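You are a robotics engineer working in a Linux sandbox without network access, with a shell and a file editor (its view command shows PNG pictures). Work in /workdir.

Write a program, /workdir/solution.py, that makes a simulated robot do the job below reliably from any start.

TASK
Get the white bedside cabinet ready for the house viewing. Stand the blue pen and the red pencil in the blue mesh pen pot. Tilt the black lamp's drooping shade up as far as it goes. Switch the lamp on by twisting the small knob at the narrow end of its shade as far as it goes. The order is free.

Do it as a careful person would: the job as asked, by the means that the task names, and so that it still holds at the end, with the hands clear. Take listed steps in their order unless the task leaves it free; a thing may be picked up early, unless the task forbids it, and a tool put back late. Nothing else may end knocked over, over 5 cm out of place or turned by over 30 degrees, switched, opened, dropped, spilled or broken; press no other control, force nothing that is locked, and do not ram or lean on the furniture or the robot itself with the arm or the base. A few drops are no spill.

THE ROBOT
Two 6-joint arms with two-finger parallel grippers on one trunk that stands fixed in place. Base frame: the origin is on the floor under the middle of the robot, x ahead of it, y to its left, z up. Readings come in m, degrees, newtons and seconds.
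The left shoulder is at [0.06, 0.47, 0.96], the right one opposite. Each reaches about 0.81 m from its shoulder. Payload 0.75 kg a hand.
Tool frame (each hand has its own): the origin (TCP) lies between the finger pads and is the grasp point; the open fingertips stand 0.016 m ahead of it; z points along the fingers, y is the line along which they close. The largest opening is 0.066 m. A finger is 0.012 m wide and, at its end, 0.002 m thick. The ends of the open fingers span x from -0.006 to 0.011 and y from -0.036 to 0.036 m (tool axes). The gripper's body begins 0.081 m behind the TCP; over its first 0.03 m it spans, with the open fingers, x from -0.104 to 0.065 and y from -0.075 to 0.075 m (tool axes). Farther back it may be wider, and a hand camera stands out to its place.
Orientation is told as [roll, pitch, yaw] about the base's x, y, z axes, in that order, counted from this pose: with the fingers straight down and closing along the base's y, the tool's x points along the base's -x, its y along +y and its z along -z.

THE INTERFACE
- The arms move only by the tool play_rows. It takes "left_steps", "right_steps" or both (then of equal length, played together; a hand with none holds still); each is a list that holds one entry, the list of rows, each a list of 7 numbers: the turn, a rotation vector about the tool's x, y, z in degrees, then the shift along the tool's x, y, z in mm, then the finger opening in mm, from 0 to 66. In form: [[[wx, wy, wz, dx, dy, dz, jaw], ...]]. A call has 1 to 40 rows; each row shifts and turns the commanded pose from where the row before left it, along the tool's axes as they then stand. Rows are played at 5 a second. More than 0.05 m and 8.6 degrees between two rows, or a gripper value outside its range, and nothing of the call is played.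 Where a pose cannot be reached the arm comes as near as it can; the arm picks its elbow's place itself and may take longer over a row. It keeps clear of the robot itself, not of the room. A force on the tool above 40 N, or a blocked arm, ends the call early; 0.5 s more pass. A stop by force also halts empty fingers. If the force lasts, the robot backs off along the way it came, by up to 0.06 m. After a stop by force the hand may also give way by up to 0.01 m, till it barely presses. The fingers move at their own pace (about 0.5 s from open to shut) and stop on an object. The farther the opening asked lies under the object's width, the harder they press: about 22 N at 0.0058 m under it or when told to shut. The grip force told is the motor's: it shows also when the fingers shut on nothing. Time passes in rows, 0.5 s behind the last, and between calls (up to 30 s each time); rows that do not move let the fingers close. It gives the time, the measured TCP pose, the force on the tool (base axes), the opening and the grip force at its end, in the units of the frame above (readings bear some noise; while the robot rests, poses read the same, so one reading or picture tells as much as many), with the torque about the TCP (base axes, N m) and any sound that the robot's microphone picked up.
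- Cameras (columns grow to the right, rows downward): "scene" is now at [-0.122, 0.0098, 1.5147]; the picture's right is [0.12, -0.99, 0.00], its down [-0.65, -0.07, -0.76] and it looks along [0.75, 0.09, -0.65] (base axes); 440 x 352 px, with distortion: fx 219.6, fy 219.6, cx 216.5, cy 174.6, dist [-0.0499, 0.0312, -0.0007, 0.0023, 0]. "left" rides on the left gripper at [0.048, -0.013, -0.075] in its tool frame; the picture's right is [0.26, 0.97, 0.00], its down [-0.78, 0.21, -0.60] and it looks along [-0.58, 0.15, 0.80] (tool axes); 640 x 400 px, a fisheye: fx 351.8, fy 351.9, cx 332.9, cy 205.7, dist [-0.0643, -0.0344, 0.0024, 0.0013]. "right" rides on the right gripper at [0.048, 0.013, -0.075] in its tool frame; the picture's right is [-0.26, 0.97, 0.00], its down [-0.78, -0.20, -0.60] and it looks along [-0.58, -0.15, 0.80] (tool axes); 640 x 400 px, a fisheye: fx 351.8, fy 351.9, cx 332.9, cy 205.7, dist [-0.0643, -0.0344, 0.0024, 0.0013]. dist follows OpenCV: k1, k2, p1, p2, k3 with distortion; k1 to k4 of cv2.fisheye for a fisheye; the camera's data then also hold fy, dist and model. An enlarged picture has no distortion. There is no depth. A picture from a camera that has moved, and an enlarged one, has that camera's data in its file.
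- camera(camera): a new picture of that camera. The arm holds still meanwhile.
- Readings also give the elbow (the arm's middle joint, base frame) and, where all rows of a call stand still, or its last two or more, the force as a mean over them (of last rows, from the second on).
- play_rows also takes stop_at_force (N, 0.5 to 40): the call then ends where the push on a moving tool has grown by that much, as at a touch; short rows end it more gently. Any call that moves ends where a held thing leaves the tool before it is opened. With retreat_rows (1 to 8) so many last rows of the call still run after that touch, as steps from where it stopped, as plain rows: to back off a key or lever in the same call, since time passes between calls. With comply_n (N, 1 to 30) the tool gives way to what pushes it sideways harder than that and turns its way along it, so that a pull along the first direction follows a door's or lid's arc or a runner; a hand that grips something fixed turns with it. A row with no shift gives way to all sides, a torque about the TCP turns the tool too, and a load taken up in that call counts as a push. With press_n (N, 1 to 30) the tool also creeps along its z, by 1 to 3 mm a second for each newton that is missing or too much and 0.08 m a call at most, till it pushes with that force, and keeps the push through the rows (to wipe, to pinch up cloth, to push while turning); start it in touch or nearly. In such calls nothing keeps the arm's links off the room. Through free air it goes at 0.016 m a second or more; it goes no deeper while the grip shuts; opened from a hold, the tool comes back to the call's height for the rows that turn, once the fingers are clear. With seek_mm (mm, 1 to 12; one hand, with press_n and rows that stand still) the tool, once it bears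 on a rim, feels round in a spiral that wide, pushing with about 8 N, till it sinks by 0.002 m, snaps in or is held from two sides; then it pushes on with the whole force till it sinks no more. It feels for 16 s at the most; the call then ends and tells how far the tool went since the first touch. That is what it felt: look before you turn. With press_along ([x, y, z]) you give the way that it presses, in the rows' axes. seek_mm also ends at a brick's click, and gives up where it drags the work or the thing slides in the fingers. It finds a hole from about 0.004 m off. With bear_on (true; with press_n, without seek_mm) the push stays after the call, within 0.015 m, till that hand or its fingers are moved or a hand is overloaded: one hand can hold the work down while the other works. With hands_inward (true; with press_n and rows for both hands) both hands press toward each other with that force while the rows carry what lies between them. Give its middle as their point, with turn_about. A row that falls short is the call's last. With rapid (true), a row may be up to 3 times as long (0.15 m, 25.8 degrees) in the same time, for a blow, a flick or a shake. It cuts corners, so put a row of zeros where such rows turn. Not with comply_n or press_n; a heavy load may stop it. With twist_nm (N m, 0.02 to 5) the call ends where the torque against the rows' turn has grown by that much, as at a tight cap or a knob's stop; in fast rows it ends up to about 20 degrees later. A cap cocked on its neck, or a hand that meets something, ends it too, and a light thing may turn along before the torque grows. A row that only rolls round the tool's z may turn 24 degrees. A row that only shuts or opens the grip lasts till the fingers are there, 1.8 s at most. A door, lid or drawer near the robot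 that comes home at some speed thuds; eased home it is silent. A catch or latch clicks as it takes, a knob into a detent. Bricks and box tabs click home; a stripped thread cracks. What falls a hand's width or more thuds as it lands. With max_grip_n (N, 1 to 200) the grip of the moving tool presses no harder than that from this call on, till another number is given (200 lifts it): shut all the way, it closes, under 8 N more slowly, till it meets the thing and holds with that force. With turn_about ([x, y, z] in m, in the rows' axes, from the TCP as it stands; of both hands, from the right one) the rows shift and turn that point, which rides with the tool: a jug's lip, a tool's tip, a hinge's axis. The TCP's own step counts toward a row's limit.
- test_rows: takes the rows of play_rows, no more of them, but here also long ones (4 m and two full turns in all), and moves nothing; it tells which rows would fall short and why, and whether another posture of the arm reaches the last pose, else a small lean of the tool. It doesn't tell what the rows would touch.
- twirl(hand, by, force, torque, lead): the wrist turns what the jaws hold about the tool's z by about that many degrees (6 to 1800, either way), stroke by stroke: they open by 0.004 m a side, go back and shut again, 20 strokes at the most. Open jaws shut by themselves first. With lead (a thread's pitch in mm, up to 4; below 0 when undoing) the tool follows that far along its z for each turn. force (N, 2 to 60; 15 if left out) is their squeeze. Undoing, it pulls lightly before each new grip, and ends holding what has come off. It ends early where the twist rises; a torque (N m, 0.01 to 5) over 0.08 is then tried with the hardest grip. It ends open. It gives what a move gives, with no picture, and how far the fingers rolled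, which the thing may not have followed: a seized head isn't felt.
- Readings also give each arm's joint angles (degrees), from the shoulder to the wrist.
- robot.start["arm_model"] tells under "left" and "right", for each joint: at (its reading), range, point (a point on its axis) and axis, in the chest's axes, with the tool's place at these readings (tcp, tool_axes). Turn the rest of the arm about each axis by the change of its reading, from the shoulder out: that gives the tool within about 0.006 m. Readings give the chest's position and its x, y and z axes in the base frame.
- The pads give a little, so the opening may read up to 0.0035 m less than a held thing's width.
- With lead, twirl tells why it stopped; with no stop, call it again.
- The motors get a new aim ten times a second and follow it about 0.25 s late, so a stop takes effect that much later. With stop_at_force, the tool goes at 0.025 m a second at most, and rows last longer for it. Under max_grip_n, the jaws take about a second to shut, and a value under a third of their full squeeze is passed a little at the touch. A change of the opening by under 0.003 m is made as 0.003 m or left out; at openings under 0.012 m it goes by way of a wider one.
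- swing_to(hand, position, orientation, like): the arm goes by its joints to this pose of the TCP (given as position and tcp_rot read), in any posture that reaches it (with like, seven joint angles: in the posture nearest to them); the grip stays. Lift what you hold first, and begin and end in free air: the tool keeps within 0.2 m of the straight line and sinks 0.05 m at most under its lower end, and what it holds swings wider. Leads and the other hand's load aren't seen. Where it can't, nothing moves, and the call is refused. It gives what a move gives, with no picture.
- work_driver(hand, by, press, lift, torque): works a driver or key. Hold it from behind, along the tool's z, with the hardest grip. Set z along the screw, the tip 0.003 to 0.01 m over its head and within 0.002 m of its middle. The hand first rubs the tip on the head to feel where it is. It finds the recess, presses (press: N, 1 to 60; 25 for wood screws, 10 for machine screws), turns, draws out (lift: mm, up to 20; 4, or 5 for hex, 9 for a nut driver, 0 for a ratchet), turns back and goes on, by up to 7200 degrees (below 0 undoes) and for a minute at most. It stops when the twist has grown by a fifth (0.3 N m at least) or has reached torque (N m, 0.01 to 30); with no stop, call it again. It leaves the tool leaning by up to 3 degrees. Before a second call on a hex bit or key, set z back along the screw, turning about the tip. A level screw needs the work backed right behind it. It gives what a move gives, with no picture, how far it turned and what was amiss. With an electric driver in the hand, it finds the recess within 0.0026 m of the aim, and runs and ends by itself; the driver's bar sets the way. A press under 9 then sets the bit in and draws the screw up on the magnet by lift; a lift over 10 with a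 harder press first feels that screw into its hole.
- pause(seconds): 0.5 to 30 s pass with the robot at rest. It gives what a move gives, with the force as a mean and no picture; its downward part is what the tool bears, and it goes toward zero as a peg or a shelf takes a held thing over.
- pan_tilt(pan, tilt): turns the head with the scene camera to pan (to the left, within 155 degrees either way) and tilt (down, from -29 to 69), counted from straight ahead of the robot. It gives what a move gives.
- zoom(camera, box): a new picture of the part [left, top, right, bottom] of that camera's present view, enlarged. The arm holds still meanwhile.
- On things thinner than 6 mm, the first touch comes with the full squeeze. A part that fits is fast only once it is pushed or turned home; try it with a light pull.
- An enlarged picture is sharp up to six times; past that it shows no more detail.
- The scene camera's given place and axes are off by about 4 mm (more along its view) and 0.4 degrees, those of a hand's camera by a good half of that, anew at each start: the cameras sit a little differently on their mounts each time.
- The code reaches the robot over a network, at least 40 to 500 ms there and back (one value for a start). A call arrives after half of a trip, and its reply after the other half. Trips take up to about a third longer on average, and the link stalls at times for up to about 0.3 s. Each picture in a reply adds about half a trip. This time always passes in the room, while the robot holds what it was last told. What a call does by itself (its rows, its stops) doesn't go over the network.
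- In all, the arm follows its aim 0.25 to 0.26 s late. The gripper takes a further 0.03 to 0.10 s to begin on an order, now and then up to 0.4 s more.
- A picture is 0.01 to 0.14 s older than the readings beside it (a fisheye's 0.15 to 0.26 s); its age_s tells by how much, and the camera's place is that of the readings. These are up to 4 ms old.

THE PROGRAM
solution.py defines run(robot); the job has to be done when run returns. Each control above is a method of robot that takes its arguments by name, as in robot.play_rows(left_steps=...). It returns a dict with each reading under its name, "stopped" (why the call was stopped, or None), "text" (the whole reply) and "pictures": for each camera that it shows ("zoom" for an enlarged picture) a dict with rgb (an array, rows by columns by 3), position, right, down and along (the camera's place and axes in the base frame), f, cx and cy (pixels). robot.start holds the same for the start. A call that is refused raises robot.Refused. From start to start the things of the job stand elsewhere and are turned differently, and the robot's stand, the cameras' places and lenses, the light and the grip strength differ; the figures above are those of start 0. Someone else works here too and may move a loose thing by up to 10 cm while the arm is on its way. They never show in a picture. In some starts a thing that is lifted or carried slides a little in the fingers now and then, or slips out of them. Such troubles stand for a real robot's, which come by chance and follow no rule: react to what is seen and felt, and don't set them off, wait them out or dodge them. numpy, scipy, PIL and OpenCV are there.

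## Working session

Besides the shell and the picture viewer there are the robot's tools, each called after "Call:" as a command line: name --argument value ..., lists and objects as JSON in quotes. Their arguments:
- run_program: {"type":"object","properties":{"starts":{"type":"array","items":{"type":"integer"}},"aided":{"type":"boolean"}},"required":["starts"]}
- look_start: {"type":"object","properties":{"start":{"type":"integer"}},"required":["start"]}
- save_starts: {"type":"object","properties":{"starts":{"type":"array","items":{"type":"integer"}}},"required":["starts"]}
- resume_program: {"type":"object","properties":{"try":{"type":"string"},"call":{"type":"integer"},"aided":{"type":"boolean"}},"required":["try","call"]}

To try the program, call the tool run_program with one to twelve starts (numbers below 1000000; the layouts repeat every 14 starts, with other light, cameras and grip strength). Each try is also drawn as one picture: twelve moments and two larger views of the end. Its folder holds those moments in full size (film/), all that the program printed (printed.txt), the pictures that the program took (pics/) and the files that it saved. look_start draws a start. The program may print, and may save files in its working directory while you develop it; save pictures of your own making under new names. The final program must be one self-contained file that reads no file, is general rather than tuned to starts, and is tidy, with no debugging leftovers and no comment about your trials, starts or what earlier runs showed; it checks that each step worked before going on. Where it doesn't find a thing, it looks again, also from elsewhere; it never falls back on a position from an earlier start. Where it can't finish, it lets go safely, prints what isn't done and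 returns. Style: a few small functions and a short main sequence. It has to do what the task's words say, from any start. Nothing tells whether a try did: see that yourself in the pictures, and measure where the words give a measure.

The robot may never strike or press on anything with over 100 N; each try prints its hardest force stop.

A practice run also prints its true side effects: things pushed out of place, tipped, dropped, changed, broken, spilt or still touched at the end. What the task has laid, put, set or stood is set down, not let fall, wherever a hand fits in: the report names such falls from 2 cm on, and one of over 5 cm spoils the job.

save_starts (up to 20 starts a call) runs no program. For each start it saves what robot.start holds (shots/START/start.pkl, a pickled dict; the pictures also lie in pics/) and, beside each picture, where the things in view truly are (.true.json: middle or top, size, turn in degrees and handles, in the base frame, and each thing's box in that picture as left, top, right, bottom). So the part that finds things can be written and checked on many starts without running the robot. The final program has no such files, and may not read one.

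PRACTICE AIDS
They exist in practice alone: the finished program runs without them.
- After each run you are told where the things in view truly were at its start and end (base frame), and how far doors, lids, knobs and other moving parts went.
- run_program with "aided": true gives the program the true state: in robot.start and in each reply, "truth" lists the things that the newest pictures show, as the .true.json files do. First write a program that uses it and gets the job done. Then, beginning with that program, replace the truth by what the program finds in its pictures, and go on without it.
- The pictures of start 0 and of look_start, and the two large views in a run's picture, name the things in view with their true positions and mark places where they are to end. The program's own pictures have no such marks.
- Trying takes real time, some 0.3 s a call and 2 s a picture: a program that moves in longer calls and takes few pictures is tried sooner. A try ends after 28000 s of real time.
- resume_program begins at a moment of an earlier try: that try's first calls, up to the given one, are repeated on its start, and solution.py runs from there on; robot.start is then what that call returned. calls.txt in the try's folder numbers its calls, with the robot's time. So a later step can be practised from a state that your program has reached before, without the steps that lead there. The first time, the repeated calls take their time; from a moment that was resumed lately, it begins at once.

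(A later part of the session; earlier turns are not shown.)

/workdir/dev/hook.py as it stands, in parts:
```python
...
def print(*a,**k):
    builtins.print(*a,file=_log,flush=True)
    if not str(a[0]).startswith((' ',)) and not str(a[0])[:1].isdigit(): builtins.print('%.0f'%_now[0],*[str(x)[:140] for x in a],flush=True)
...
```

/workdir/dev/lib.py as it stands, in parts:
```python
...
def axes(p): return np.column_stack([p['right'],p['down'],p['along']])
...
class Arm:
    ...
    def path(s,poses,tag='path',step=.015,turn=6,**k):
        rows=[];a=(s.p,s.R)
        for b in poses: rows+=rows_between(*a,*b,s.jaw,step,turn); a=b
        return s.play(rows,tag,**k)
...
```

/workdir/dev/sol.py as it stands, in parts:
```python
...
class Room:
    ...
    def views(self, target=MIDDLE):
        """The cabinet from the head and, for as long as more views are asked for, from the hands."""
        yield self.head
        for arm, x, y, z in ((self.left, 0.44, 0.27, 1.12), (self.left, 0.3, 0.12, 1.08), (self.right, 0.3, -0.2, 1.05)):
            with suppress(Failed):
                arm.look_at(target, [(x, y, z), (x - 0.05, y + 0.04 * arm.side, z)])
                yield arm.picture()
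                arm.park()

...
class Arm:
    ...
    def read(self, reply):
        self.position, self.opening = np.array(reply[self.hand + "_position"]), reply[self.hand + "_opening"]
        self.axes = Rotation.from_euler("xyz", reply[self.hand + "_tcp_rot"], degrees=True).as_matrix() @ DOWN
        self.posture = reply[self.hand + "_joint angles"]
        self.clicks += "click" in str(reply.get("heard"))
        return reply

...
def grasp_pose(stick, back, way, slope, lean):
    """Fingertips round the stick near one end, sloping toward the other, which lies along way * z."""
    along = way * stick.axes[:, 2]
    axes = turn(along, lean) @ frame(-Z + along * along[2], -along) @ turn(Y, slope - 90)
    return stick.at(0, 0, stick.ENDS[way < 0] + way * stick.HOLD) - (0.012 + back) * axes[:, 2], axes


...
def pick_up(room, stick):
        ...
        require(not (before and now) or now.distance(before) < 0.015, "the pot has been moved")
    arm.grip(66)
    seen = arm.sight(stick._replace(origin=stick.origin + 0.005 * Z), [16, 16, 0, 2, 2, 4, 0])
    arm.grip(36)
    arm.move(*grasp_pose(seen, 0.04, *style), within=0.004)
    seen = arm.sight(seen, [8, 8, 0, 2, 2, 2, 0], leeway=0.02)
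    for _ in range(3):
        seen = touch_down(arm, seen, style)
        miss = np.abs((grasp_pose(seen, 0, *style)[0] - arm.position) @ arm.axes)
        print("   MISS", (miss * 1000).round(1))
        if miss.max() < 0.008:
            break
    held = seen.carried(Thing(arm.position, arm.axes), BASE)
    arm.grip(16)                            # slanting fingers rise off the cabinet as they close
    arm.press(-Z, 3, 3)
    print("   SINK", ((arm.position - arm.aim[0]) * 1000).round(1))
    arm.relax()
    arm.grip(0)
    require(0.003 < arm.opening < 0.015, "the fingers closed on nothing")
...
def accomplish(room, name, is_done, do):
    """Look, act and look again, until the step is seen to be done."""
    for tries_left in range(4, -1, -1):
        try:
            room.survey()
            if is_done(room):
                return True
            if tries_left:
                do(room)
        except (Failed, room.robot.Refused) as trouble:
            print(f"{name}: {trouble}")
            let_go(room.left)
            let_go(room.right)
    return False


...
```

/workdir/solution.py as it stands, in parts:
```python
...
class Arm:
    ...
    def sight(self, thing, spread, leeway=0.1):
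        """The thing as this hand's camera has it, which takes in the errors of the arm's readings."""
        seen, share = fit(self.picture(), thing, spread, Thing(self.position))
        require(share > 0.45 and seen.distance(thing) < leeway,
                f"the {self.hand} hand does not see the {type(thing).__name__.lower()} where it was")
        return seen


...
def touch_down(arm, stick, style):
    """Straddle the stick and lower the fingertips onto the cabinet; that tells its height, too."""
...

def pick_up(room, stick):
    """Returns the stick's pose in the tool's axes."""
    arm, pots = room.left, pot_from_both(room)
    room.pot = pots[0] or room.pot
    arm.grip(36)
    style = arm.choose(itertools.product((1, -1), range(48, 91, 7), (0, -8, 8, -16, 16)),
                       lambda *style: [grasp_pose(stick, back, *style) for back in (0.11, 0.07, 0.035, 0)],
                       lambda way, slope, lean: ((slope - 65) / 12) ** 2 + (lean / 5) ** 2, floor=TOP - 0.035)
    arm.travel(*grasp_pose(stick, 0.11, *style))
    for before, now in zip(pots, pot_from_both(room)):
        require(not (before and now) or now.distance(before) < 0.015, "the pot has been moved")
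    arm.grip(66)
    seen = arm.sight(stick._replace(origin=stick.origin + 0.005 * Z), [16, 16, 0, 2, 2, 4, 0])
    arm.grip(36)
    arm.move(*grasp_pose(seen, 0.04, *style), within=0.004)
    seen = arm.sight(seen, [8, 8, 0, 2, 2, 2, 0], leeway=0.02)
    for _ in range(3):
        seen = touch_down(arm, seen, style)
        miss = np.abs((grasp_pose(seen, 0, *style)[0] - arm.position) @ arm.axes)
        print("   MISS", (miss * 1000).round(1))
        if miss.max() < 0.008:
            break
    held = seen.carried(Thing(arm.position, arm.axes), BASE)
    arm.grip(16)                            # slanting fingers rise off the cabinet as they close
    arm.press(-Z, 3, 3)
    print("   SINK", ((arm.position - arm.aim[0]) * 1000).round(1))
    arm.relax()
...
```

```bash
cd /workdir/dev; grep -n "TOUCH Pencil" /workdir/runs/028_start148/log.txt; awk '/CHOOSE \((1|-1), /{c++} c==2' /workdir/runs/028_start148/log.txt | grep -v "^ *T pen pot\|T desk\|T lamp" | cut -c1-210 | head -75
```

```text
211:   TOUCH Pencil (1, 55, 0) [ 8.2 -7.2  3. ]
221:   TOUCH Pencil (1, 55, 0) [ 7.3 -9.7  0.3]
231:   TOUCH Pencil (1, 55, 0) [ 9.  -8.2  0.8]
  CHOOSE (1, 55, 0) cost 1.7 gaps [0.014 0.033 0.043 0.034] joints [[-45, 45, 84, 35, 22, -51], [-44, 52, 78, 35, 21, -52], [-43, 58, 72, 35, 20, -50], [-43, 65, 65, 33, 21, -48]]
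259.1 l travel:522<pick_up:733 [0.4749 0.1113 0.8161] lag [ 5.8 -5.3  8.2] [-0.9 -0.7 -0.1] F [-11.2, 11.3, 3.7] o 0.0357 q [46, 34, 96, -36, 22, 52]  
260.4 l move:499<travel:523 [0.4758 0.1107 0.8157] lag [ 4.9 -4.7  8.6] [-0.8 -0.7 -0.1] F [-10.3, 9.7, 5.1] o 0.0357 q [46, 34, 96, -36, 22, 52]  
261.8 l move:499<travel:523 [0.48   0.1045 0.8221] lag [ 5.5 -3.2 10.8] [-0.9 -1.   0. ] F [-7.7, 8.0, 3.1] o 0.0357 q [45, 34, 95, -34, 23, 50]  
  FIT 41 Pot share 0.44 at [0.5343 0.2544 0.7207] moved mm [-0.5 -0.2  0.7] rot [-0.1  0.   0. ] z [0.    0.002 1.   ]
  FIT 42 Pot share 0.45 at [0.5347 0.2546 0.7204] moved mm [0.7 0.6 0.4] rot [-0.  0.  0.] z [0.001 0.    1.   ]
  FIT 43 Pot share 0.54 at [0.5044 0.2643 0.7009] moved mm [-30.4   9.7 -19.1] rot [-3.5 -1.6  0. ] z [-0.027  0.061  0.998]
  FIT 44 Pot share 0.51 at [0.5024 0.2596 0.7044] moved mm [ 14.4  27.6 -15.6] rot [-2.6 -2.3  0. ] z [-0.04   0.045  0.998]
268.3 l grip:527<pick_up:736 [0.4815 0.1044 0.8229] lag [ 4.  -3.1 10. ] [-0.8 -0.9  0. ] F [-2.1, -0.1, 3.2] o 0.0656 q [45, 34, 94, -34, 23, 51]  
  FIT 45 Pencil share 1.00 at [0.5808 0.0598 0.7269] moved mm [ 1.3 -4.6 -1.6] rot [0.2 0.9 3.4] z [ 0.943 -0.333 -0.023]
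270.6 l grip:527<pick_up:738 [0.4822 0.1045 0.8228] lag [ 3.3 -3.2 10.1] [-0.9 -0.7 -0.1] F [2.0, -2.6, 2.2] o 0.0357 q [45, 34, 94, -34, 23, 51]  
273.3 l move:499<pick_up:739 [0.5123 0.0859 0.7631] lag [ 5.5 -3.9  8. ] [-0.6 -0.7  0.3] F [-13.2, 13.8, 5.2] o 0.0357 q [45, 47, 82, -34, 25, 53]  
274.7 l move:499<pick_up:739 [0.5183 0.0818 0.7707] lag [ 5.  -3.6  8.4] [-0.9 -1.   0. ] F [-8.9, 8.5, 4.6] o 0.0357 q [45, 47, 80, -33, 26, 52]  
  FIT 46 Pencil share 1.00 at [0.578  0.0616 0.7271] moved mm [-2.8  1.8  0.2] rot [ 0.1 -0.2  0.4] z [ 0.945 -0.326 -0.02 ]
277.6 l move:499<touch_down:717 [0.531  0.0778 0.7412] lag [ 4.7 -1.7  8.7] [-0.7 -0.9  0.2] F [-15.8, 14.3, 8.0] o 0.0357 q [44, 53, 74, -32, 26, 51]  
279.1 l move:499<touch_down:717 [0.5356 0.0788 0.7442] lag [ 4.9 -4.3 14.3] [-1.1 -1.4 -0.1] F [-9.1, 7.3, 4.3] o 0.0357 q [44, 53, 74, -33, 26, 51]  
280.3 l move:499<touch_down:717 [0.5372 0.078  0.7455] lag [ 3.4 -6.2 18.7] [-1.6 -1.3 -0.2] F [4.3, -2.1, -0.8] o 0.0357 q [44, 53, 74, -34, 26, 52]  
281.5 l move:499<touch_down:717 [0.5354 0.0768 0.7449] lag [ 3.8 -6.9 23.6] [-1.6 -1.7 -0.5] F [8.5, -8.4, -6.7] o 0.0357 q [44, 53, 74, -33, 26, 51]  
282.7 l move:499<touch_down:717 [0.533  0.0784 0.7419] lag [ 6.5 -9.1 31.6] [-1.9 -2.2 -0.5] F [16.0, -15.7, -10.3] o 0.0357 q [44, 53, 75, -33, 25, 52]  
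284.0 l move:499<touch_down:717 [0.533  0.077  0.7463] lag [  9.3 -10.   35.2] [-2.1 -2.6  0. ] F [-0.2, 1.5, -8.9] o 0.0357 q [44, 53, 75, -32, 25, 50]  
285.3 l move:499<touch_down:717 [0.5368 0.076  0.7506] lag [ 8.2 -9.9 31.3] [-1.9 -2.3 -0.1] F [-2.9, 5.8, -4.7] o 0.0357 q [44, 53, 74, -33, 26, 52]  
292.2 l press:531<touch_down:718 [0.5438 0.0688 0.7409] lag [ 1.2 -2.7 41. ] [-0.5 -0.4 -0.1] F [-13.8, 14.0, 11.7] o 0.0354 q [44, 55, 72, -38, 23, 56]  
293.3 l relax:537<touch_down:719 [0.5439 0.0689 0.7409] lag [-0.1 -0.1  8. ] [ 0.2 -0.3 -0.1] F [7.3, -7.2, -1.1] o 0.0357 q [44, 55, 72, -37, 23, 56]  
   TOUCH Pencil (1, 55, 0) [ 8.2 -7.2  3. ]
  FIT 47 Pencil share 0.90 at [0.5732 0.0615 0.729 ] moved mm [-4.7 -0.  -1.1] rot [-5.3  3.1  0.8] z [ 0.948 -0.316 -0.042]
   MISS [11.6  2.2  8.3]
295.8 l move:499<touch_down:717 [0.5326 0.0772 0.7412] lag [-1.5 -1.6 11.5] [ 0.1 -0.3 -0.4] F [15.5, -13.5, -4.5] o 0.0357 q [44, 54, 73, -31, 27, 50]  
297.3 l move:499<touch_down:717 [0.5274 0.0809 0.7416] lag [ 2.2 -6.9 22.7] [-1.1 -1.5 -0.6] F [17.5, -13.8, -6.6] o 0.0357 q [44, 53, 74, -30, 28, 49]  
298.7 l move:499<touch_down:717 [0.5267 0.0792 0.7446] lag [  6.6 -10.5  30.8] [-2.4 -2.3 -0.3] F [12.1, -10.5, -8.1] o 0.0357 q [44, 52, 74, -30, 28, 49]  
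299.9 l move:499<touch_down:717 [0.5283 0.077  0.75  ] lag [  9.4 -11.9  33.6] [-3.  -2.6 -0.2] F [4.3, -4.2, -6.5] o 0.0357 q [44, 52, 74, -31, 28, 50]  
301.2 l move:499<touch_down:717 [0.5299 0.0735 0.7532] lag [10.6 -9.8 31.5] [-2.5 -2.7 -0.2] F [-3.8, 3.9, -4.5] o 0.0357 q [44, 52, 74, -30, 27, 50]  
308.1 l press:531<touch_down:718 [0.5384 0.0659 0.7411] lag [ 2.1 -2.2 43.6] [-0.9 -0.9  0. ] F [-12.9, 12.0, 9.7] o 0.0357 q [44, 55, 72, -34, 24, 54]  
309.2 l relax:537<touch_down:719 [0.5384 0.0659 0.741 ] lag [0.  0.  8.1] [ 0.1 -0.1 -0.1] F [7.8, -6.1, -1.1] o 0.0357 q [44, 55, 72, -34, 24, 54]  
   TOUCH Pencil (1, 55, 0) [ 7.3 -9.7  0.3]
  FIT 48 Pencil share 0.96 at [0.5737 0.0624 0.7287] moved mm [ 0.5  0.9 -0.6] rot [-7.3  2.1  0.7] z [ 0.95  -0.31  -0.036]
   MISS [8.5 7.5 5.1]
311.6 l move:499<touch_down:717 [0.5306 0.0746 0.7412] lag [ 0.8  1.6 10.9] [ 0.1 -0.4  0.2] F [15.4, -15.4, -4.9] o 0.036 q [44, 54, 74, -32, 26, 51]  
313.2 l move:499<touch_down:717 [0.528  0.0801 0.7416] lag [ 4.3 -2.3 21.4] [-0.8 -1.2  0. ] F [14.7, -14.6, -7.4] o 0.036 q [44, 53, 74, -32, 28, 51]  
314.6 l move:499<touch_down:717 [0.5276 0.0807 0.7427] lag [ 8.1 -6.9 30.9] [-2.  -2.1 -0. ] F [14.0, -13.8, -10.3] o 0.0357 q [44, 53, 74, -32, 28, 51]  
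316.1 l move:499<touch_down:717 [0.5296 0.0785 0.7485] lag [ 9.9 -9.2 34.5] [-2.5 -2.4 -0.2] F [5.1, -5.0, -8.2] o 0.0357 q [44, 52, 74, -32, 27, 52]  
317.5 l move:499<touch_down:717 [0.5316 0.0763 0.7514] lag [ 9.7 -9.3 32.7] [-2.5 -2.6  0.1] F [-3.6, 2.8, -4.8] o 0.0357 q [44, 52, 74, -31, 27, 50]  
324.4 l press:531<touch_down:718 [0.5403 0.068  0.741 ] lag [ 1.  -1.  43.1] [-0.7 -0.7  0.3] F [-11.4, 9.8, 12.1] o 0.0354 q [44, 55, 72, -34, 24, 54]  
325.6 l relax:537<touch_down:719 [0.5404 0.068  0.7409] lag [-0.1  0.   8.1] [ 0.2 -0.2 -0.1] F [6.8, -6.6, -0.8] o 0.0357 q [44, 55, 72, -34, 24, 54]  
   TOUCH Pencil (1, 55, 0) [ 9.  -8.2  0.8]
  FIT 49 Pencil share 0.91 at [0.5735 0.0618 0.7289] moved mm [-0.2 -0.6 -0.5] rot [-5.4  1.9 -0. ] z [ 0.949 -0.313 -0.039]
   MISS [9.2 4.5 6.1]
327.8 l grip:527<pick_up:748 [0.5382 0.0666 0.7407] lag [2.1 1.4 8.3] [ 0.  -0.4  0. ] F [11.0, -11.4, -0.5] o 0.0163 q [44, 55, 72, -34, 25, 53]  
     T pencil [0.579, 0.058, 0.724] None 165.0 36
331.6 l press:531<pick_up:749 [0.5383 0.0664 0.7404] lag [2.  1.6 8.6] [-0.1 -0.1  0. ] F [-5.6, 3.2, 12.1] o 0.0156 q [44, 55, 72, -35, 24, 54]  
   SINK [0. 0. 0.]
332.7 l relax:537<pick_up:751 [0.5381 0.0666 0.7406] lag [ 0.2 -0.2  7.8] [ 0.  -0.1  0.1] F [7.1, -6.7, -0.6] o 0.016 q [44, 55, 72, -34, 25, 54]  
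333.9 l grip:527<pick_up:752 [0.5368 0.0662 0.7405] lag [1.5 0.2 7.9] [-0.1 -0.3  0.3] F [7.2, -6.3, -0.5] o 0.0054 q [44, 55, 72, -34, 25, 53]  
     T pencil [0.578, 0.056, 0.724] None 158.0 17
336.4 l move:499<back_off:541 [0.4944 0.0884 0.7695] lag [ 5.  -8.3 28.5] [-1.8 -1.8 -0.5] F [14.4, -13.3, -9.3] o 0.0054 q [46, 44, 86, -37, 25, 58]  
     T pencil [0.536, 0.079, 0.753] None 158.0 17
338.2 l move:499<back_off:541 [0.4972 0.0811 0.793 ] lag [ 7.3 -9.3 33.6] [-2.5 -2.3 -0.2] F [-0.4, 2.5, -7.9] o 0.0054 q [47, 42, 85, -35, 26, 56]  
     T pencil [0.538, 0.071, 0.778] None 157.0 17
  CHOOSE (-75,) cost 8.7 gaps [0.049 0.025 0.012] joints [[-10, 34, 73, -51, 60, -93], [-9, 36, 76, -53, 58, -89], [-12, 47, 78, -48, 47, -86]]
346.6 l travel:522<hang_over_pot:807 [0.5457 0.2517 0.9749] lag [ 4.8 -1.4 10.5] [-0.8 -0.7  0.1] F [-17.7, 2.4, -1.6] o 0.0054 q [10, 23, 86, 51, 59, 92]  
     T pencil [0.549, 0.245, 0.933] None -91.0 80
347.8 l move:499<travel:523 [0.5469 0.252  0.9758] lag [ 3.6 -1.7  9.6] [-0.6 -0.7  0.1] F [-17.4, 2.4, -1.7] o 0.0054 q [10, 23, 86, 51, 60, 92]  
     T pencil [0.55, 0.246, 0.933] None -91.0 80
349.2 l move:499<travel:523 [0.5518 0.2502 0.9854] lag [ 2.3 -1.6  9.5] [-0.8 -0.8  0.2] F [-14.9, 2.7, -3.1] o 0.0054 q [10, 24, 84, 51, 60, 93]  
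     T pencil [0.556, 0.243, 0.943] None -94.0 81
     T pencil [0.556, 0.243, 0.943] None -95.0 81
  FIT 50 Pot share 0.89 at [0.5349 0.2546 0.72  ] moved mm [0.1 0.  0. ] rot [-0.1  0.1  0. ] z [0.001 0.002 1.   ]
  FIT 51 Pot share 0.82 at [0.5058 0.2692 0.699 ] moved mm [-29.1  14.5 -21. ] rot [-2.7 -1.1  3.9] z [-0.019  0.049  0.999]
  FIT 52 Pencil share 0.82 at [0.5491 0.2405 0.9441] moved mm [-4.6 -2.4 -6.7] rot [ 5.2  1.8 -4.2] z [-0.046  0.179 -0.983]
  FIT 53 Pencil share 0.81 at [0.5527 0.2388 0.949 ] moved mm [ 3.6 -1.8  5. ] rot [-1.4 -2.5  0.1] z [-0.004  0.156 -0.988]
  FIT 54 Pencil share 0.80 at [0.5494 0.2403 0.9457] moved mm [-3.3  1.5 -3.3] rot [ 1.8  0.6 -1.4] z [-0.01   0.186 -0.983]
   STICK [0.5494 0.2403 0.9457] [-0.0099  0.1859 -0.9825]
356.0 l move:499<hang_over_pot:809 [0.5529 0.2577 0.9573] lag [1.3 1.8 1.8] [-0.6 -0.2  0.5] F [4.4, -0.9, 5.9] o 0.0054 q [7, 26, 89, 60, 58, 84]  
     T pencil [0.557, 0.247, 0.917] None -90.0 85
     T pencil [0.556, 0.247, 0.916] None -89.0 85
  FIT 55 Pot share 0.88 at [0.535  0.2547 0.7199] moved mm [ 0.1  0.1 -0.1] rot [-0.1  0.1  0. ] z [0.002 0.001 1.   ]
```

```bash
cd /workdir/dev; cp sol.py sol_v7.py; python3 - <<'E'
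import re
L=open('sol.py').read().split('\n')
L=[l for l in L if not re.match(r'\s*print\("   (TOUCH|MISS|SINK|STICK|FLOOR|KNOB|LIT|INPOT)',l)]
s='\n'.join(L)
def rep(a,b):
    global s
    assert s.count(a)==1,(a,s.count(a)); s=s.replace(a,b)
rep('''        for arm, x, y, z in ((self.left, 0.44, 0.27, 1.12), (self.left, 0.3, 0.12, 1.08), (self.right, 0.3, -0.2, 1.05)):
''','''        lookouts = (self.left, 0.44, 0.27, 1.12), (self.left, 0.3, 0.12, 1.08), (self.right, 0.3, -0.2, 1.05)
        for arm, x, y, z in lookouts:
''')
rep('''        miss = np.abs((grasp_pose(seen, 0, *style)[0] - arm.position) @ arm.axes)
        if miss.max() < 0.008:
''','''        miss = (grasp_pose(seen, 0, *style)[0] - arm.position) @ arm.axes
        if np.abs(miss).max() < 0.008:
''')
rep('''        except (Failed, room.robot.Refused) as trouble:''','''        except (Failed, ValueError, room.robot.Refused) as trouble:''')
open('final.py','w').write(s)
E
grep -n "print(" final.py; awk 'length>120{print FILENAME": "FNR": "length}' final.py; python3 - <<'E'
import ast,re,collections
src=open('/workdir/dev/final.py').read(); t=ast.parse(src)
defs=set()
for n in ast.walk(t):
    if isinstance(n,(ast.FunctionDef,ast.ClassDef)): defs.add(n.name)
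    if isinstance(n,ast.Name) and isinstance(n.ctx,ast.Store): defs.add(n.id)
    if isinstance(n,ast.Attribute) and isinstance(n.ctx,ast.Store): defs.add(n.attr)
    if isinstance(n,ast.alias): defs.add(n.asname or n.name)
used=collections.Counter()
for n in ast.walk(t):
    if isinstance(n,ast.Name) and isinstance(n.ctx,ast.Load): used[n.id]+=1
    if isinstance(n,ast.Attribute) and isinstance(n.ctx,ast.Load): used[n.attr]+=1
print('unused',[d for d in defs if not used[d]])
# unused locals / args, function lengths
for f in ast.walk(t):
    if isinstance(f,ast.FunctionDef):
        st={n.id for n in ast.walk(f) if isinstance(n,ast.Name) and isinstance(n.ctx,ast.Store)}|{a.arg for a in f.args.args}
        ld={n.id for n in ast.walk(f) if isinstance(n,ast.Name) and isinstance(n.ctx,ast.Load)}
        u=st-ld-{'_','self'}
        if u: print(f.name,'unused',u)
        if f.end_lineno-f.lineno>22: print(f.name,f.end_lineno-f.lineno+1,'lines')
print(len(src.split('\n')))
E
grep -n "#" final.py | grep -v "\-\-\-\-"
```

```text
898:            print(f"{name}: {trouble}")
915:    print("Not done: " + ", ".join(undone) if undone else "All done.")
unused ['_', '__init__', 'run']
blueness unused {'green'}
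fit 45 lines
pick_up 33 lines
916
21:DOWN = np.diag([-1.0, 1.0, -1.0])       # tool axes with the fingers straight down
22:TOP, DEPTH = 0.72, 0.325                # height and depth of the cabinet
171:    EMPTY, FILLED = cylinder(0, 100, 48), lathe([(0, 48), (130, 66), (160, 45)])       # room that it takes up
377:        if beyond[0] < beyond[1]:                                   # the pen's black grip is next to its tip
406:                     (-88, 0, -115, 28), (0, 0, -150, 38)]) / 1000      # balls: centre and radius
457:                       np.maximum(self.room.wall - 0.05 - x, y + 0.28),                 # window frame
458:                       np.maximum(x - 0.175, z - 0.833),                                # the robot's own deck
579:ROUGH = np.array([14, 14, 12, 3.5, 3.5, 3.5, 0.5])      # how far a hand may be from where it is read
745:    arm.grip(16)                            # slanting fingers rise off the cabinet as they close
910:    for _ in range(2):                      # a later step may have undone an earlier onegrep: warning: stray \ before -
grep: warning: stray \ before -
grep: warning: stray \ before -
```

```bash
cd /workdir/dev; python3 - <<'E'
s=open('final.py').read()
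def rep(a,b):
    global s
    assert s.count(a)==1,(a,s.count(a)); s=s.replace(a,b)
rep('''def pick_up(room, stick):
    """Returns the stick's pose in the tool's axes."""
    arm, pots''','''def hover_over(room, stick):
    """Bring the left hand close. Returns the stick as that hand sees it, and the style of grasp."""
    arm, pots''')
rep('''    seen = arm.sight(seen, [8, 8, 0, 2, 2, 2, 0], leeway=0.02)
    for _ in range(3):
        seen = touch_down(arm, seen, style)
''','''    return arm.sight(seen, [8, 8, 0, 2, 2, 2, 0], leeway=0.02), style


def pick_up(room, stick):
    """Returns the stick's pose in the tool's axes."""
    arm, (seen, style) = room.left, hover_over(room, stick)
    for _ in range(3):
        seen = touch_down(arm, seen, style)
''')
open('final.py','w').write(s)
E
sed -n 700,762p final.py; tail -c 300 final.py | cat -A | tail -3; cp final.py /workdir/solution.py; python3 -c "
import sys; sys.path.insert(0,'/workdir'); import solution; print(solution.run)"; rm -rf /workdir/__pycache__; md5sum /workdir/solution.py
```

```text
def pot_from_both(room):
    """The pot as the head and the right hand, which keeps watch beside it, see it; None where it is hidden."""
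    return room.pot_in(room.head), room.pot_in(room.right.picture())


def grasp_pose(stick, back, way, slope, lean):
    """Fingertips round the stick near one end, sloping toward the other, which lies along way * z."""
    along = way * stick.axes[:, 2]
    axes = turn(along, lean) @ frame(-Z + along * along[2], -along) @ turn(Y, slope - 90)
    return stick.at(0, 0, stick.ENDS[way < 0] + way * stick.HOLD) - (0.012 + back) * axes[:, 2], axes


def touch_down(arm, stick, style):
    """Straddle the stick and lower the fingertips onto the cabinet; that tells its height, too."""
    position, axes = grasp_pose(stick, 0, *style)
    arm.move(position + 0.012 * Z, axes, within=0.003)
    arm.press(-Z, 3, 6)
    arm.relax()
    height = arm.position[2] - position[2] - abs(axes[2, 1]) * arm.opening / 2
    return arm.sight(stick._replace(origin=stick.origin + height * Z), [8, 8, 0, 2, 2, 2, 0], leeway=0.02)


def hover_over(room, stick):
    """Bring the left hand close. Returns the stick as that hand sees it, and the style of grasp."""
    arm, pots = room.left, pot_from_both(room)
    room.pot = pots[0] or room.pot
    arm.grip(36)
    style = arm.choose(itertools.product((1, -1), range(48, 91, 7), (0, -8, 8, -16, 16)),
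                       lambda *style: [grasp_pose(stick, back, *style) for back in (0.11, 0.07, 0.035, 0)],
                       lambda way, slope, lean: ((slope - 65) / 12) ** 2 + (lean / 5) ** 2, floor=TOP - 0.035)
    arm.travel(*grasp_pose(stick, 0.11, *style))
    for before, now in zip(pots, pot_from_both(room)):
        require(not (before and now) or now.distance(before) < 0.015, "the pot has been moved")
    arm.grip(66)
    seen = arm.sight(stick._replace(origin=stick.origin + 0.005 * Z), [16, 16, 0, 2, 2, 4, 0])
    arm.grip(36)
    arm.move(*grasp_pose(seen, 0.04, *style), within=0.004)
    return arm.sight(seen, [8, 8, 0, 2, 2, 2, 0], leeway=0.02), style


def pick_up(room, stick):
    """Returns the stick's pose in the tool's axes."""
    arm, (seen, style) = room.left, hover_over(room, stick)
    for _ in range(3):
        seen = touch_down(arm, seen, style)
        miss = (grasp_pose(seen, 0, *style)[0] - arm.position) @ arm.axes
        if np.abs(miss).max() < 0.008:
            break
    held = seen.carried(Thing(arm.position, arm.axes), BASE)
    arm.grip(16)                            # slanting fingers rise off the cabinet as they close
    arm.press(-Z, 3, 3)
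    arm.relax()
    arm.grip(0)
    require(0.003 < arm.opening < 0.015, "the fingers closed on nothing")
    held = held._replace(origin=held.origin * [1, 0, 1], axes=frame(held.axes[:, 2] * [1, 0, 1], Y))
    arm.load = np.array([[*held.at(0, 0, z), 0.008] for z in np.linspace(*held.ENDS, 7)])
    arm.source = arm.position, arm.axes
    room.lifted.add(type(stick))
    arm.back_off(0.07)
    return held


        with suppress(Failed, robot.Refused):$
            arm.park()$
    print("Not done: " + ", ".join(undone) if undone else "All done.")$
<function run at 0x7f812585f880>
5157981ec552cb64ba51d72ddd207365  /workdir/solution.py
```

Call:
run_program --starts '[1000,1001,1002,1003,1004,1005,1006,1007,1008,1009,1010,1011]'

```text
start 1000: the program ran to its end; ended at 467 s after 286 calls; force stops 0; side effects: none; picture: runs/029_start1000/film.png
truly, at the start (base frame, m): pen middle [0.332, 0.113, 0.725], turned -26.0 degrees; pen pot middle [0.374, 0.268, 0.769], turned 60.0 degrees; pencil middle [0.506, 0.122, 0.724], turned -3.0 degrees; lamp shade middle [0.447, -0.001, 0.986], turned to -28.0 degrees (shut -30.0, open 35.0); lamp switch middle [0.454, -0.053, 1.063], turned to -0.0 degrees (shut 0.0, open 90.0); desk lamp middle [0.46, -0.095, 0.871], turned -82.0 degrees
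truly, at the end (base frame, m): pen middle [0.376, 0.265, 0.782], turned 118.0 degrees; pen pot middle [0.373, 0.268, 0.769], turned 60.0 degrees; pencil middle [0.394, 0.258, 0.799], turned 104.0 degrees; lamp shade middle [0.464, 0.003, 1.047], turned to 34.8 degrees (shut -30.0, open 35.0)
truly, parts that move: lamp shade turns from -30 (shut) to 35 (open) degrees: -28 at the start, -28.4 to 35 on the way, 34.8 at the end; lamp switch turns from 0 (shut) to 90 (open) degrees: -0 at the start, -0 to 90 on the way, 90 at the end; cabinet left door turns from 0 (shut) to 105 (open) degrees: 0 at the start, 0 to 0 on the way, 0 at the end; tide pools book cover turns from 0 (shut) to 180 (open) degrees: -0 at the start, -0 to -0 on the way, -0 at the end; cabinet right door turns from 0 (shut) to 105 (open) degrees: 0 at the start, 0 to 0 on the way, 0 at the end
All done.

start 1001: the program ran to its end; ended at 526 s after 303 calls; force stops 0; side effects: none; picture: runs/029_start1001/film.png
truly, at the start (base frame, m): pen middle [0.36, 0.333, 0.725], turned 63.0 degrees; pen pot middle [0.489, 0.134, 0.769], turned 17.0 degrees; pencil middle [0.363, 0.165, 0.724], turned -100.0 degrees; lamp shade middle [0.447, 0.049, 0.986], turned to -28.0 degrees (shut -30.0, open 35.0); chest-side window middle [0.666, -0.695, 1.165], slid to -0.0 (shut 0.0, open 0.5)
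truly, at the end (base frame, m): pen middle [0.485, 0.132, 0.783], turned 103.0 degrees; pen pot middle [0.487, 0.136, 0.769], turned 18.0 degrees; pencil middle [0.496, 0.121, 0.796], turned -77.0 degrees; lamp shade middle [0.467, 0.053, 1.047], turned to 34.4 degrees (shut -30.0, open 35.0)
truly, parts that move: lamp shade turns from -30 (shut) to 35 (open) degrees: -28 at the start, -28.3 to 35 on the way, 34.4 at the end; chest-side window slides from 0 (shut) to 500 (open) mm: -0 at the start, -0 to -0 on the way, -0 at the end; lamp switch turns from 0 (shut) to 90 (open) degrees: -0 at the start, -0 to 90 on the way, 90 at the end; tide pools book cover turns from 0 (shut) to 180 (open) degrees: -0 at the start, -0 to -0 on the way, -0 at the end; cabinet left door turns from 0 (shut) to 105 (open) degrees: 0 at the start, 0 to 0 on the way, 0 at the end; cabinet right door turns from 0 (shut) to 105 (open) degrees: 0 at the start, 0 to 0 on the way, 0 at the end
All done.

start 1002: the program ran to its end; ended at 497 s after 328 calls; force stops 0; side effects: none; picture: runs/029_start1002/film.png
truly, at the start (base frame, m): pen middle [0.403, 0.232, 0.725], turned -26.0 degrees; pen pot middle [0.536, 0.256, 0.769], turned -15.0 degrees; pencil middle [0.582, 0.065, 0.724], turned 157.0 degrees; lamp shade middle [0.497, -0.001, 0.986], turned to -28.0 degrees (shut -30.0, open 35.0); lamp switch middle [0.504, -0.053, 1.063], turned to -0.0 degrees (shut 0.0, open 90.0)
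truly, at the end (base frame, m): pen middle [0.539, 0.252, 0.783], turned 122.0 degrees; pen pot middle [0.536, 0.256, 0.769], turned -15.0 degrees; pencil middle [0.552, 0.247, 0.796], turned -58.0 degrees; lamp shade middle [0.516, 0.003, 1.047], turned to 34.8 degrees (shut -30.0, open 35.0)
truly, parts that move: lamp shade turns from -30 (shut) to 35 (open) degrees: -28 at the start, -28.3 to 35 on the way, 34.8 at the end; lamp switch turns from 0 (shut) to 90 (open) degrees: -0 at the start, -0 to 90 on the way, 90 at the end; cabinet left door turns from 0 (shut) to 105 (open) degrees: 0 at the start, 0 to 0 on the way, 0 at the end; tide pools book cover turns from 0 (shut) to 180 (open) degrees: -0 at the start, -0 to -0 on the way, -0 at the end; cabinet right door turns from 0 (shut) to 105 (open) degrees: 0 at the start, 0 to 0 on the way, 0 at the end
All done.

start 1003: the program ran to its end; ended at 523 s after 339 calls; force stops 0; side effects: none; picture: runs/029_start1003/film.png
truly, at the start (base frame, m): pen middle [0.479, 0.152, 0.725], turned -19.0 degrees; pen pot middle [0.349, 0.292, 0.769], turned 41.0 degrees; pencil middle [0.334, 0.059, 0.724], turned 75.0 degrees; lamp shade middle [0.447, -0.001, 0.986], turned to -28.0 degrees (shut -30.0, open 35.0); lamp switch middle [0.454, -0.053, 1.063], turned to -0.0 degrees (shut 0.0, open 90.0); desk lamp middle [0.46, -0.095, 0.871], turned -82.0 degrees
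truly, at the end (base frame, m): pen middle [0.348, 0.286, 0.782], turned 103.0 degrees; pen pot middle [0.348, 0.292, 0.769], turned 43.0 degrees; pencil middle [0.362, 0.278, 0.797], turned -84.0 degrees; lamp shade middle [0.466, 0.004, 1.047], turned to 34.7 degrees (shut -30.0, open 35.0)
truly, parts that move: lamp shade turns from -30 (shut) to 35 (open) degrees: -28 at the start, -28.4 to 35 on the way, 34.7 at the end; lamp switch turns from 0 (shut) to 90 (open) degrees: -0 at the start, -0 to 90 on the way, 90 at the end; cabinet left door turns from 0 (shut) to 105 (open) degrees: 0 at the start, 0 to 0 on the way, 0 at the end; tide pools book cover turns from 0 (shut) to 180 (open) degrees: -0 at the start, -0 to -0 on the way, -0 at the end; cabinet right door turns from 0 (shut) to 105 (open) degrees: 0 at the start, 0 to 0 on the way, 0 at the end
standing the pen in the pot: the left hand does not see the pen where it was
All done.

start 1004: the program ran to its end; ended at 498 s after 335 calls; force stops 0; side effects: none; picture: runs/029_start1004/film.png
truly, at the start (base frame, m): pen middle [0.388, 0.162, 0.725], turned 79.0 degrees; pen pot middle [0.495, 0.147, 0.769], turned 153.0 degrees; pencil middle [0.303, 0.04, 0.724], turned 103.0 degrees; lamp shade middle [0.447, -0.001, 0.986], turned to -28.0 degrees (shut -30.0, open 35.0); lamp switch middle [0.454, -0.053, 1.063], turned to -0.0 degrees (shut 0.0, open 90.0); desk lamp middle [0.46, -0.095, 0.871], turned -82.0 degrees
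truly, at the end (base frame, m): pen middle [0.489, 0.144, 0.783], turned 73.0 degrees; pen pot middle [0.495, 0.147, 0.769], turned 153.0 degrees; pencil middle [0.494, 0.131, 0.796], turned -106.0 degrees; lamp shade middle [0.476, 0.0, 1.047], turned to 34.6 degrees (shut -30.0, open 35.0)
truly, parts that move: lamp shade turns from -30 (shut) to 35 (open) degrees: -28 at the start, -28.3 to 35 on the way, 34.6 at the end; lamp switch turns from 0 (shut) to 90 (open) degrees: -0 at the start, -0 to 90 on the way, 90 at the end; tide pools book cover turns from 0 (shut) to 180 (open) degrees: -0 at the start, -0 to -0 on the way, -0 at the end; cabinet left door turns from 0 (shut) to 105 (open) degrees: 0 at the start, 0 to 0 on the way, 0 at the end; cabinet right door turns from 0 (shut) to 105 (open) degrees: 0 at the start, 0 to 0 on the way, 0 at the end
All done.

start 1005: the program ran to its end; ended at 465 s after 301 calls; force stops 0; side effects: none; picture: runs/029_start1005/film.png
truly, at the start (base frame, m): pen middle [0.309, 0.067, 0.725], turned 94.0 degrees; pen pot middle [0.396, 0.275, 0.769], turned 31.0 degrees; pencil middle [0.467, 0.096, 0.724], turned -66.0 degrees; lamp shade middle [0.447, -0.001, 0.986], turned to -28.0 degrees (shut -30.0, open 35.0); lamp switch middle [0.454, -0.053, 1.063], turned to -0.0 degrees (shut 0.0, open 90.0); desk lamp middle [0.46, -0.095, 0.871], turned -82.0 degrees
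truly, at the end (base frame, m): pen middle [0.393, 0.263, 0.784], turned -42.0 degrees; pen pot middle [0.396, 0.275, 0.769], turned 31.0 degrees; pencil middle [0.382, 0.265, 0.796], turned 61.0 degrees; lamp shade middle [0.465, 0.002, 1.047], turned to 34.8 degrees (shut -30.0, open 35.0)
truly, parts that move: lamp shade turns from -30 (shut) to 35 (open) degrees: -28 at the start, -28.3 to 35 on the way, 34.8 at the end; lamp switch turns from 0 (shut) to 90 (open) degrees: -0 at the start, -0 to 90 on the way, 90 at the end; cabinet left door turns from 0 (shut) to 105 (open) degrees: 0 at the start, 0 to 0 on the way, 0 at the end; tide pools book cover turns from 0 (shut) to 180 (open) degrees: -0 at the start, -0 to -0 on the way, -0 at the end; cabinet right door turns from 0 (shut) to 105 (open) degrees: 0 at the start, 0 to 0 on the way, 0 at the end
All done.

start 1006: the program ran to its end; ended at 519 s after 282 calls; force stops 0; side effects: none; picture: runs/029_start1006/film.png
truly, at the start (base frame, m): pen middle [0.389, 0.158, 0.725], turned 89.0 degrees; pen pot middle [0.562, 0.271, 0.769], turned -159.0 degrees; pencil middle [0.335, 0.039, 0.724], turned 161.0 degrees; lamp shade middle [0.447, -0.001, 0.986], turned to -28.0 degrees (shut -30.0, open 35.0); lamp switch middle [0.454, -0.053, 1.063], turned to -0.0 degrees (shut 0.0, open 90.0); desk lamp middle [0.46, -0.095, 0.871], turned -82.0 degrees
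truly, at the end (base frame, m): pen middle [0.572, 0.257, 0.79], turned -28.0 degrees; pen pot middle [0.56, 0.271, 0.769], turned -159.0 degrees; pencil middle [0.575, 0.266, 0.796], turned -19.0 degrees; lamp shade middle [0.464, 0.001, 1.047], turned to 34.4 degrees (shut -30.0, open 35.0)
truly, parts that move: lamp shade turns from -30 (shut) to 35 (open) degrees: -28 at the start, -28.3 to 35 on the way, 34.4 at the end; lamp switch turns from 0 (shut) to 90 (open) degrees: -0 at the start, -0 to 90 on the way, 90 at the end; cabinet left door turns from 0 (shut) to 105 (open) degrees: 0 at the start, 0 to 0 on the way, 0 at the end; tide pools book cover turns from 0 (shut) to 180 (open) degrees: -0 at the start, -0 to -0 on the way, -0 at the end; cabinet right door turns from 0 (shut) to 105 (open) degrees: 0 at the start, 0 to 0 on the way, 0 at the end
All done.

start 1007: the program ran to its end; ended at 420 s after 296 calls; force stops 0; side effects: none; picture: runs/029_start1007/film.png
truly, at the start (base frame, m): pen middle [0.421, 0.257, 0.725], turned -130.0 degrees; pen pot middle [0.547, 0.213, 0.769], turned 128.0 degrees; pencil middle [0.333, 0.079, 0.724], turned 23.0 degrees; lamp shade middle [0.447, -0.001, 0.986], turned to -28.0 degrees (shut -30.0, open 35.0); lamp switch middle [0.454, -0.053, 1.063], turned to -0.0 degrees (shut 0.0, open 90.0); desk lamp middle [0.46, -0.095, 0.871], turned -82.0 degrees
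truly, at the end (base frame, m): pen middle [0.549, 0.205, 0.783], turned -52.0 degrees; pen pot middle [0.549, 0.214, 0.769], turned 126.0 degrees; pencil middle [0.57, 0.204, 0.8], turned -76.0 degrees; lamp shade middle [0.466, 0.003, 1.047], turned to 34.7 degrees (shut -30.0, open 35.0)
truly, parts that move: lamp shade turns from -30 (shut) to 35 (open) degrees: -28 at the start, -28.3 to 35 on the way, 34.7 at the end; lamp switch turns from 0 (shut) to 90 (open) degrees: -0 at the start, -0 to 90 on the way, 90 at the end; tide pools book cover turns from 0 (shut) to 180 (open) degrees: -0 at the start, -0 to -0 on the way, -0 at the end; cabinet left door turns from 0 (shut) to 105 (open) degrees: 0 at the start, 0 to 0 on the way, 0 at the end; cabinet right door turns from 0 (shut) to 105 (open) degrees: 0 at the start, 0 to 0 on the way, 0 at the end
All done.

start 1008: the program ran to its end; ended at 497 s after 319 calls; force stops 0; side effects: none; picture: runs/029_start1008/film.png
truly, at the start (base frame, m): pen middle [0.35, 0.306, 0.725], turned -23.0 degrees; pen pot middle [0.538, 0.269, 0.769], turned 44.0 degrees; pencil middle [0.438, 0.101, 0.724], turned -16.0 degrees; lamp shade middle [0.447, -0.001, 0.986], turned to -28.0 degrees (shut -30.0, open 35.0); lamp switch middle [0.454, -0.053, 1.063], turned to -0.0 degrees (shut 0.0, open 90.0); desk lamp middle [0.46, -0.095, 0.871], turned -82.0 degrees
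truly, at the end (base frame, m): pen middle [0.532, 0.246, 0.793], turned -67.0 degrees; pen pot middle [0.528, 0.27, 0.769], turned 43.0 degrees; pencil middle [0.542, 0.26, 0.795], turned 117.0 degrees; lamp shade middle [0.462, 0.002, 1.047], turned to 34.5 degrees (shut -30.0, open 35.0)
truly, parts that move: lamp shade turns from -30 (shut) to 35 (open) degrees: -28 at the start, -28.3 to 35 on the way, 34.5 at the end; lamp switch turns from 0 (shut) to 90 (open) degrees: -0 at the start, -0 to 90 on the way, 90 at the end; tide pools book cover turns from 0 (shut) to 180 (open) degrees: -0 at the start, -0 to -0 on the way, -0 at the end; cabinet left door turns from 0 (shut) to 105 (open) degrees: 0 at the start, 0 to 0 on the way, 0 at the end; cabinet right door turns from 0 (shut) to 105 (open) degrees: 0 at the start, 0 to 0 on the way, 0 at the end
All done.

start 1009: the program ran to its end; ended at 416 s after 287 calls; force stops 0; side effects: none; picture: runs/029_start1009/film.png
truly, at the start (base frame, m): pen middle [0.48, 0.162, 0.725], turned 139.0 degrees; pen pot middle [0.432, 0.329, 0.769], turned -108.0 degrees; pencil middle [0.344, 0.049, 0.724], turned -92.0 degrees; lamp shade middle [0.447, 0.049, 0.986], turned to -28.0 degrees (shut -30.0, open 35.0); lamp switch middle [0.454, -0.003, 1.063], turned to -0.0 degrees (shut 0.0, open 90.0); chest-side window middle [0.666, -0.695, 1.165], slid to -0.0 (shut 0.0, open 0.5)
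truly, at the end (base frame, m): pen middle [0.43, 0.323, 0.783], turned -78.0 degrees; pen pot middle [0.431, 0.329, 0.769], turned -108.0 degrees; pencil middle [0.444, 0.315, 0.796], turned 94.0 degrees; lamp shade middle [0.469, 0.052, 1.047], turned to 34.6 degrees (shut -30.0, open 35.0)
truly, parts that move: lamp shade turns from -30 (shut) to 35 (open) degrees: -28 at the start, -28.3 to 35 on the way, 34.6 at the end; lamp switch turns from 0 (shut) to 90 (open) degrees: -0 at the start, -0 to 90 on the way, 89.9 at the end; chest-side window slides from 0 (shut) to 500 (open) mm: -0 at the start, -0 to -0 on the way, -0 at the end; tide pools book cover turns from 0 (shut) to 180 (open) degrees: -0 at the start, -0 to -0 on the way, -0 at the end; cabinet left door turns from 0 (shut) to 105 (open) degrees: 0 at the start, 0 to 0 on the way, 0 at the end; cabinet right door turns from 0 (shut) to 105 (open) degrees: 0 at the start, 0 to 0 on the way, 0 at the end
All done.

start 1010: the program ran to its end; ended at 446 s after 326 calls; force stops 0; side effects: none; picture: runs/029_start1010/film.png
truly, at the start (base frame, m): pen middle [0.376, 0.212, 0.725], turned 33.0 degrees; pen pot middle [0.566, 0.203, 0.769], turned -145.0 degrees; pencil middle [0.559, 0.108, 0.724], turned 168.0 degrees; lamp shade middle [0.497, -0.001, 0.986], turned to -28.0 degrees (shut -30.0, open 35.0); lamp switch middle [0.504, -0.053, 1.063], turned to -0.0 degrees (shut 0.0, open 90.0)
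truly, at the end (base frame, m): pen middle [0.571, 0.2, 0.782], turned 120.0 degrees; pen pot middle [0.566, 0.203, 0.769], turned -144.0 degrees; pencil middle [0.584, 0.195, 0.797], turned -62.0 degrees; lamp shade middle [0.514, 0.003, 1.047], turned to 34.8 degrees (shut -30.0, open 35.0)
truly, parts that move: lamp shade turns from -30 (shut) to 35 (open) degrees: -28 at the start, -28.3 to 35 on the way, 34.8 at the end; lamp switch turns from 0 (shut) to 90 (open) degrees: -0 at the start, -0 to 90 on the way, 90 at the end; tide pools book cover turns from 0 (shut) to 180 (open) degrees: -0 at the start, -0 to -0 on the way, -0 at the end; cabinet left door turns from 0 (shut) to 105 (open) degrees: 0 at the start, 0 to 0 on the way, 0 at the end; cabinet right door turns from 0 (shut) to 105 (open) degrees: 0 at the start, 0 to 0 on the way, 0 at the end
All done.

start 1011: the program ran to its end; ended at 563 s after 366 calls; force stops 0; side effects: none; picture: runs/029_start1011/film.png
truly, at the start (base frame, m): pen middle [0.314, 0.139, 0.725], turned 37.0 degrees; pen pot middle [0.398, 0.305, 0.769], turned -179.0 degrees; pencil middle [0.535, 0.112, 0.724], turned -65.0 degrees; lamp shade middle [0.447, -0.001, 0.986], turned to -28.0 degrees (shut -30.0, open 35.0); lamp switch middle [0.454, -0.053, 1.063], turned to -0.0 degrees (shut 0.0, open 90.0); desk lamp middle [0.46, -0.095, 0.871], turned -82.0 degrees
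truly, at the end (base frame, m): pen middle [0.392, 0.298, 0.784], turned -67.0 degrees; pen pot middle [0.397, 0.305, 0.769], turned -179.0 degrees; pencil middle [0.409, 0.293, 0.795], turned 105.0 degrees; lamp shade middle [0.473, 0.002, 1.047], turned to 34.9 degrees (shut -30.0, open 35.0)
truly, parts that move: lamp shade turns from -30 (shut) to 35 (open) degrees: -28 at the start, -28.3 to 35 on the way, 34.9 at the end; lamp switch turns from 0 (shut) to 90 (open) degrees: -0 at the start, -0 to 90 on the way, 90 at the end; cabinet left door turns from 0 (shut) to 105 (open) degrees: 0 at the start, 0 to 0 on the way, 0 at the end; tide pools book cover turns from 0 (shut) to 180 (open) degrees: -0 at the start, -0 to -0 on the way, -0 at the end; cabinet right door turns from 0 (shut) to 105 (open) degrees: 0 at the start, 0 to 0 on the way, 0 at the end
standing the pen in the pot: stopped in row 8 (left hand): the held thing left the tool; the commanded pose is now the measured one
standing the pen in the pot: the left hand does not see the pen where it was
All done.
```

```bash
cd /workdir/runs; for r in 029_start1006 029_start1008 029_start1011; do ls $r/pics | grep png | tail -14 | tr '\n' ' '; echo; done; cat ../dev/mont.py; tail -32 029_start1008/calls.txt | cut -c1-150
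```

```text
305_zoom.png 306_zoom.png 307_zoom.png 308_zoom.png 309_zoom.png 311_zoom.png 312_zoom.png 313_zoom.png 314_zoom.png 315_zoom.png 316_zoom.png 317_zoom.png 318_zoom.png 322_left.png 
340_zoom.png 341_zoom.png 342_zoom.png 343_zoom.png 344_zoom.png 345_zoom.png 346_zoom.png 347_zoom.png 348_zoom.png 349_zoom.png 350_zoom.png 351_zoom.png 352_zoom.png 356_left.png 
391_zoom.png 392_zoom.png 393_zoom.png 394_zoom.png 395_zoom.png 396_zoom.png 397_zoom.png 398_zoom.png 399_zoom.png 400_zoom.png 401_zoom.png 402_zoom.png 403_zoom.png 408_left.png 
import sys,cv2,numpy as np,glob
def mont(files,out='/workdir/tmp/a.png',cols=3,w=600,label=True):
    ims=[]
    for f in files:
        im=cv2.imread(f) if isinstance(f,str) else f
        s=w/im.shape[1]; im=cv2.resize(im,None,fx=s,fy=s,interpolation=cv2.INTER_AREA if s<1 else cv2.INTER_CUBIC)
        if label and isinstance(f,str): cv2.putText(im,'/'.join(f.split('/')[-3:]).replace('/pics/',' ')[:-4],(4,14),0,0.45,(0,255,255),1)
        ims.append(im)
    rows=[]
    for i in range(0,len(ims),cols):
        r=ims[i:i+cols]; H=max(x.shape[0] for x in r)
        r=np.hstack([np.pad(x,((0,H-x.shape[0]),(0,0),(0,0))) for x in r])
        rows.append(r)
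    W=max(r.shape[1] for r in rows)
    cv2.imwrite(out,np.vstack([np.pad(r,((0,0),(0,W-r.shape[1]),(0,0))) for r in rows]))
if __name__=='__main__':
    mont(sys.argv[3:],cols=int(sys.argv[1]),w=int(sys.argv[2]))
288 472.0 s zoom
289 472.2 s zoom
290 472.4 s zoom
291 473.6 s zoom
292 474.1 s zoom
293 474.3 s zoom
294 474.5 s zoom
295 475.8 s zoom
296 476.3 s zoom
297 476.8 s zoom
298 477.2 s zoom
299 477.6 s zoom
300 478.1 s zoom
301 478.4 s zoom
302 478.6 s zoom
303 478.8 s zoom
304 480.0 s zoom
305 480.5 s zoom
306 481.0 s zoom
307 481.4 s zoom
308 481.9 s zoom
309 482.4 s zoom
310 482.6 s zoom
311 482.8 s zoom
312 483.0 s zoom
313 484.3 s zoom
314 485.5 s play_rows
315 489.9 s play_rows
316 490.9 s play_rows
317 491.0 s camera
318 495.5 s play_rows
319 496.5 s play_rows
```

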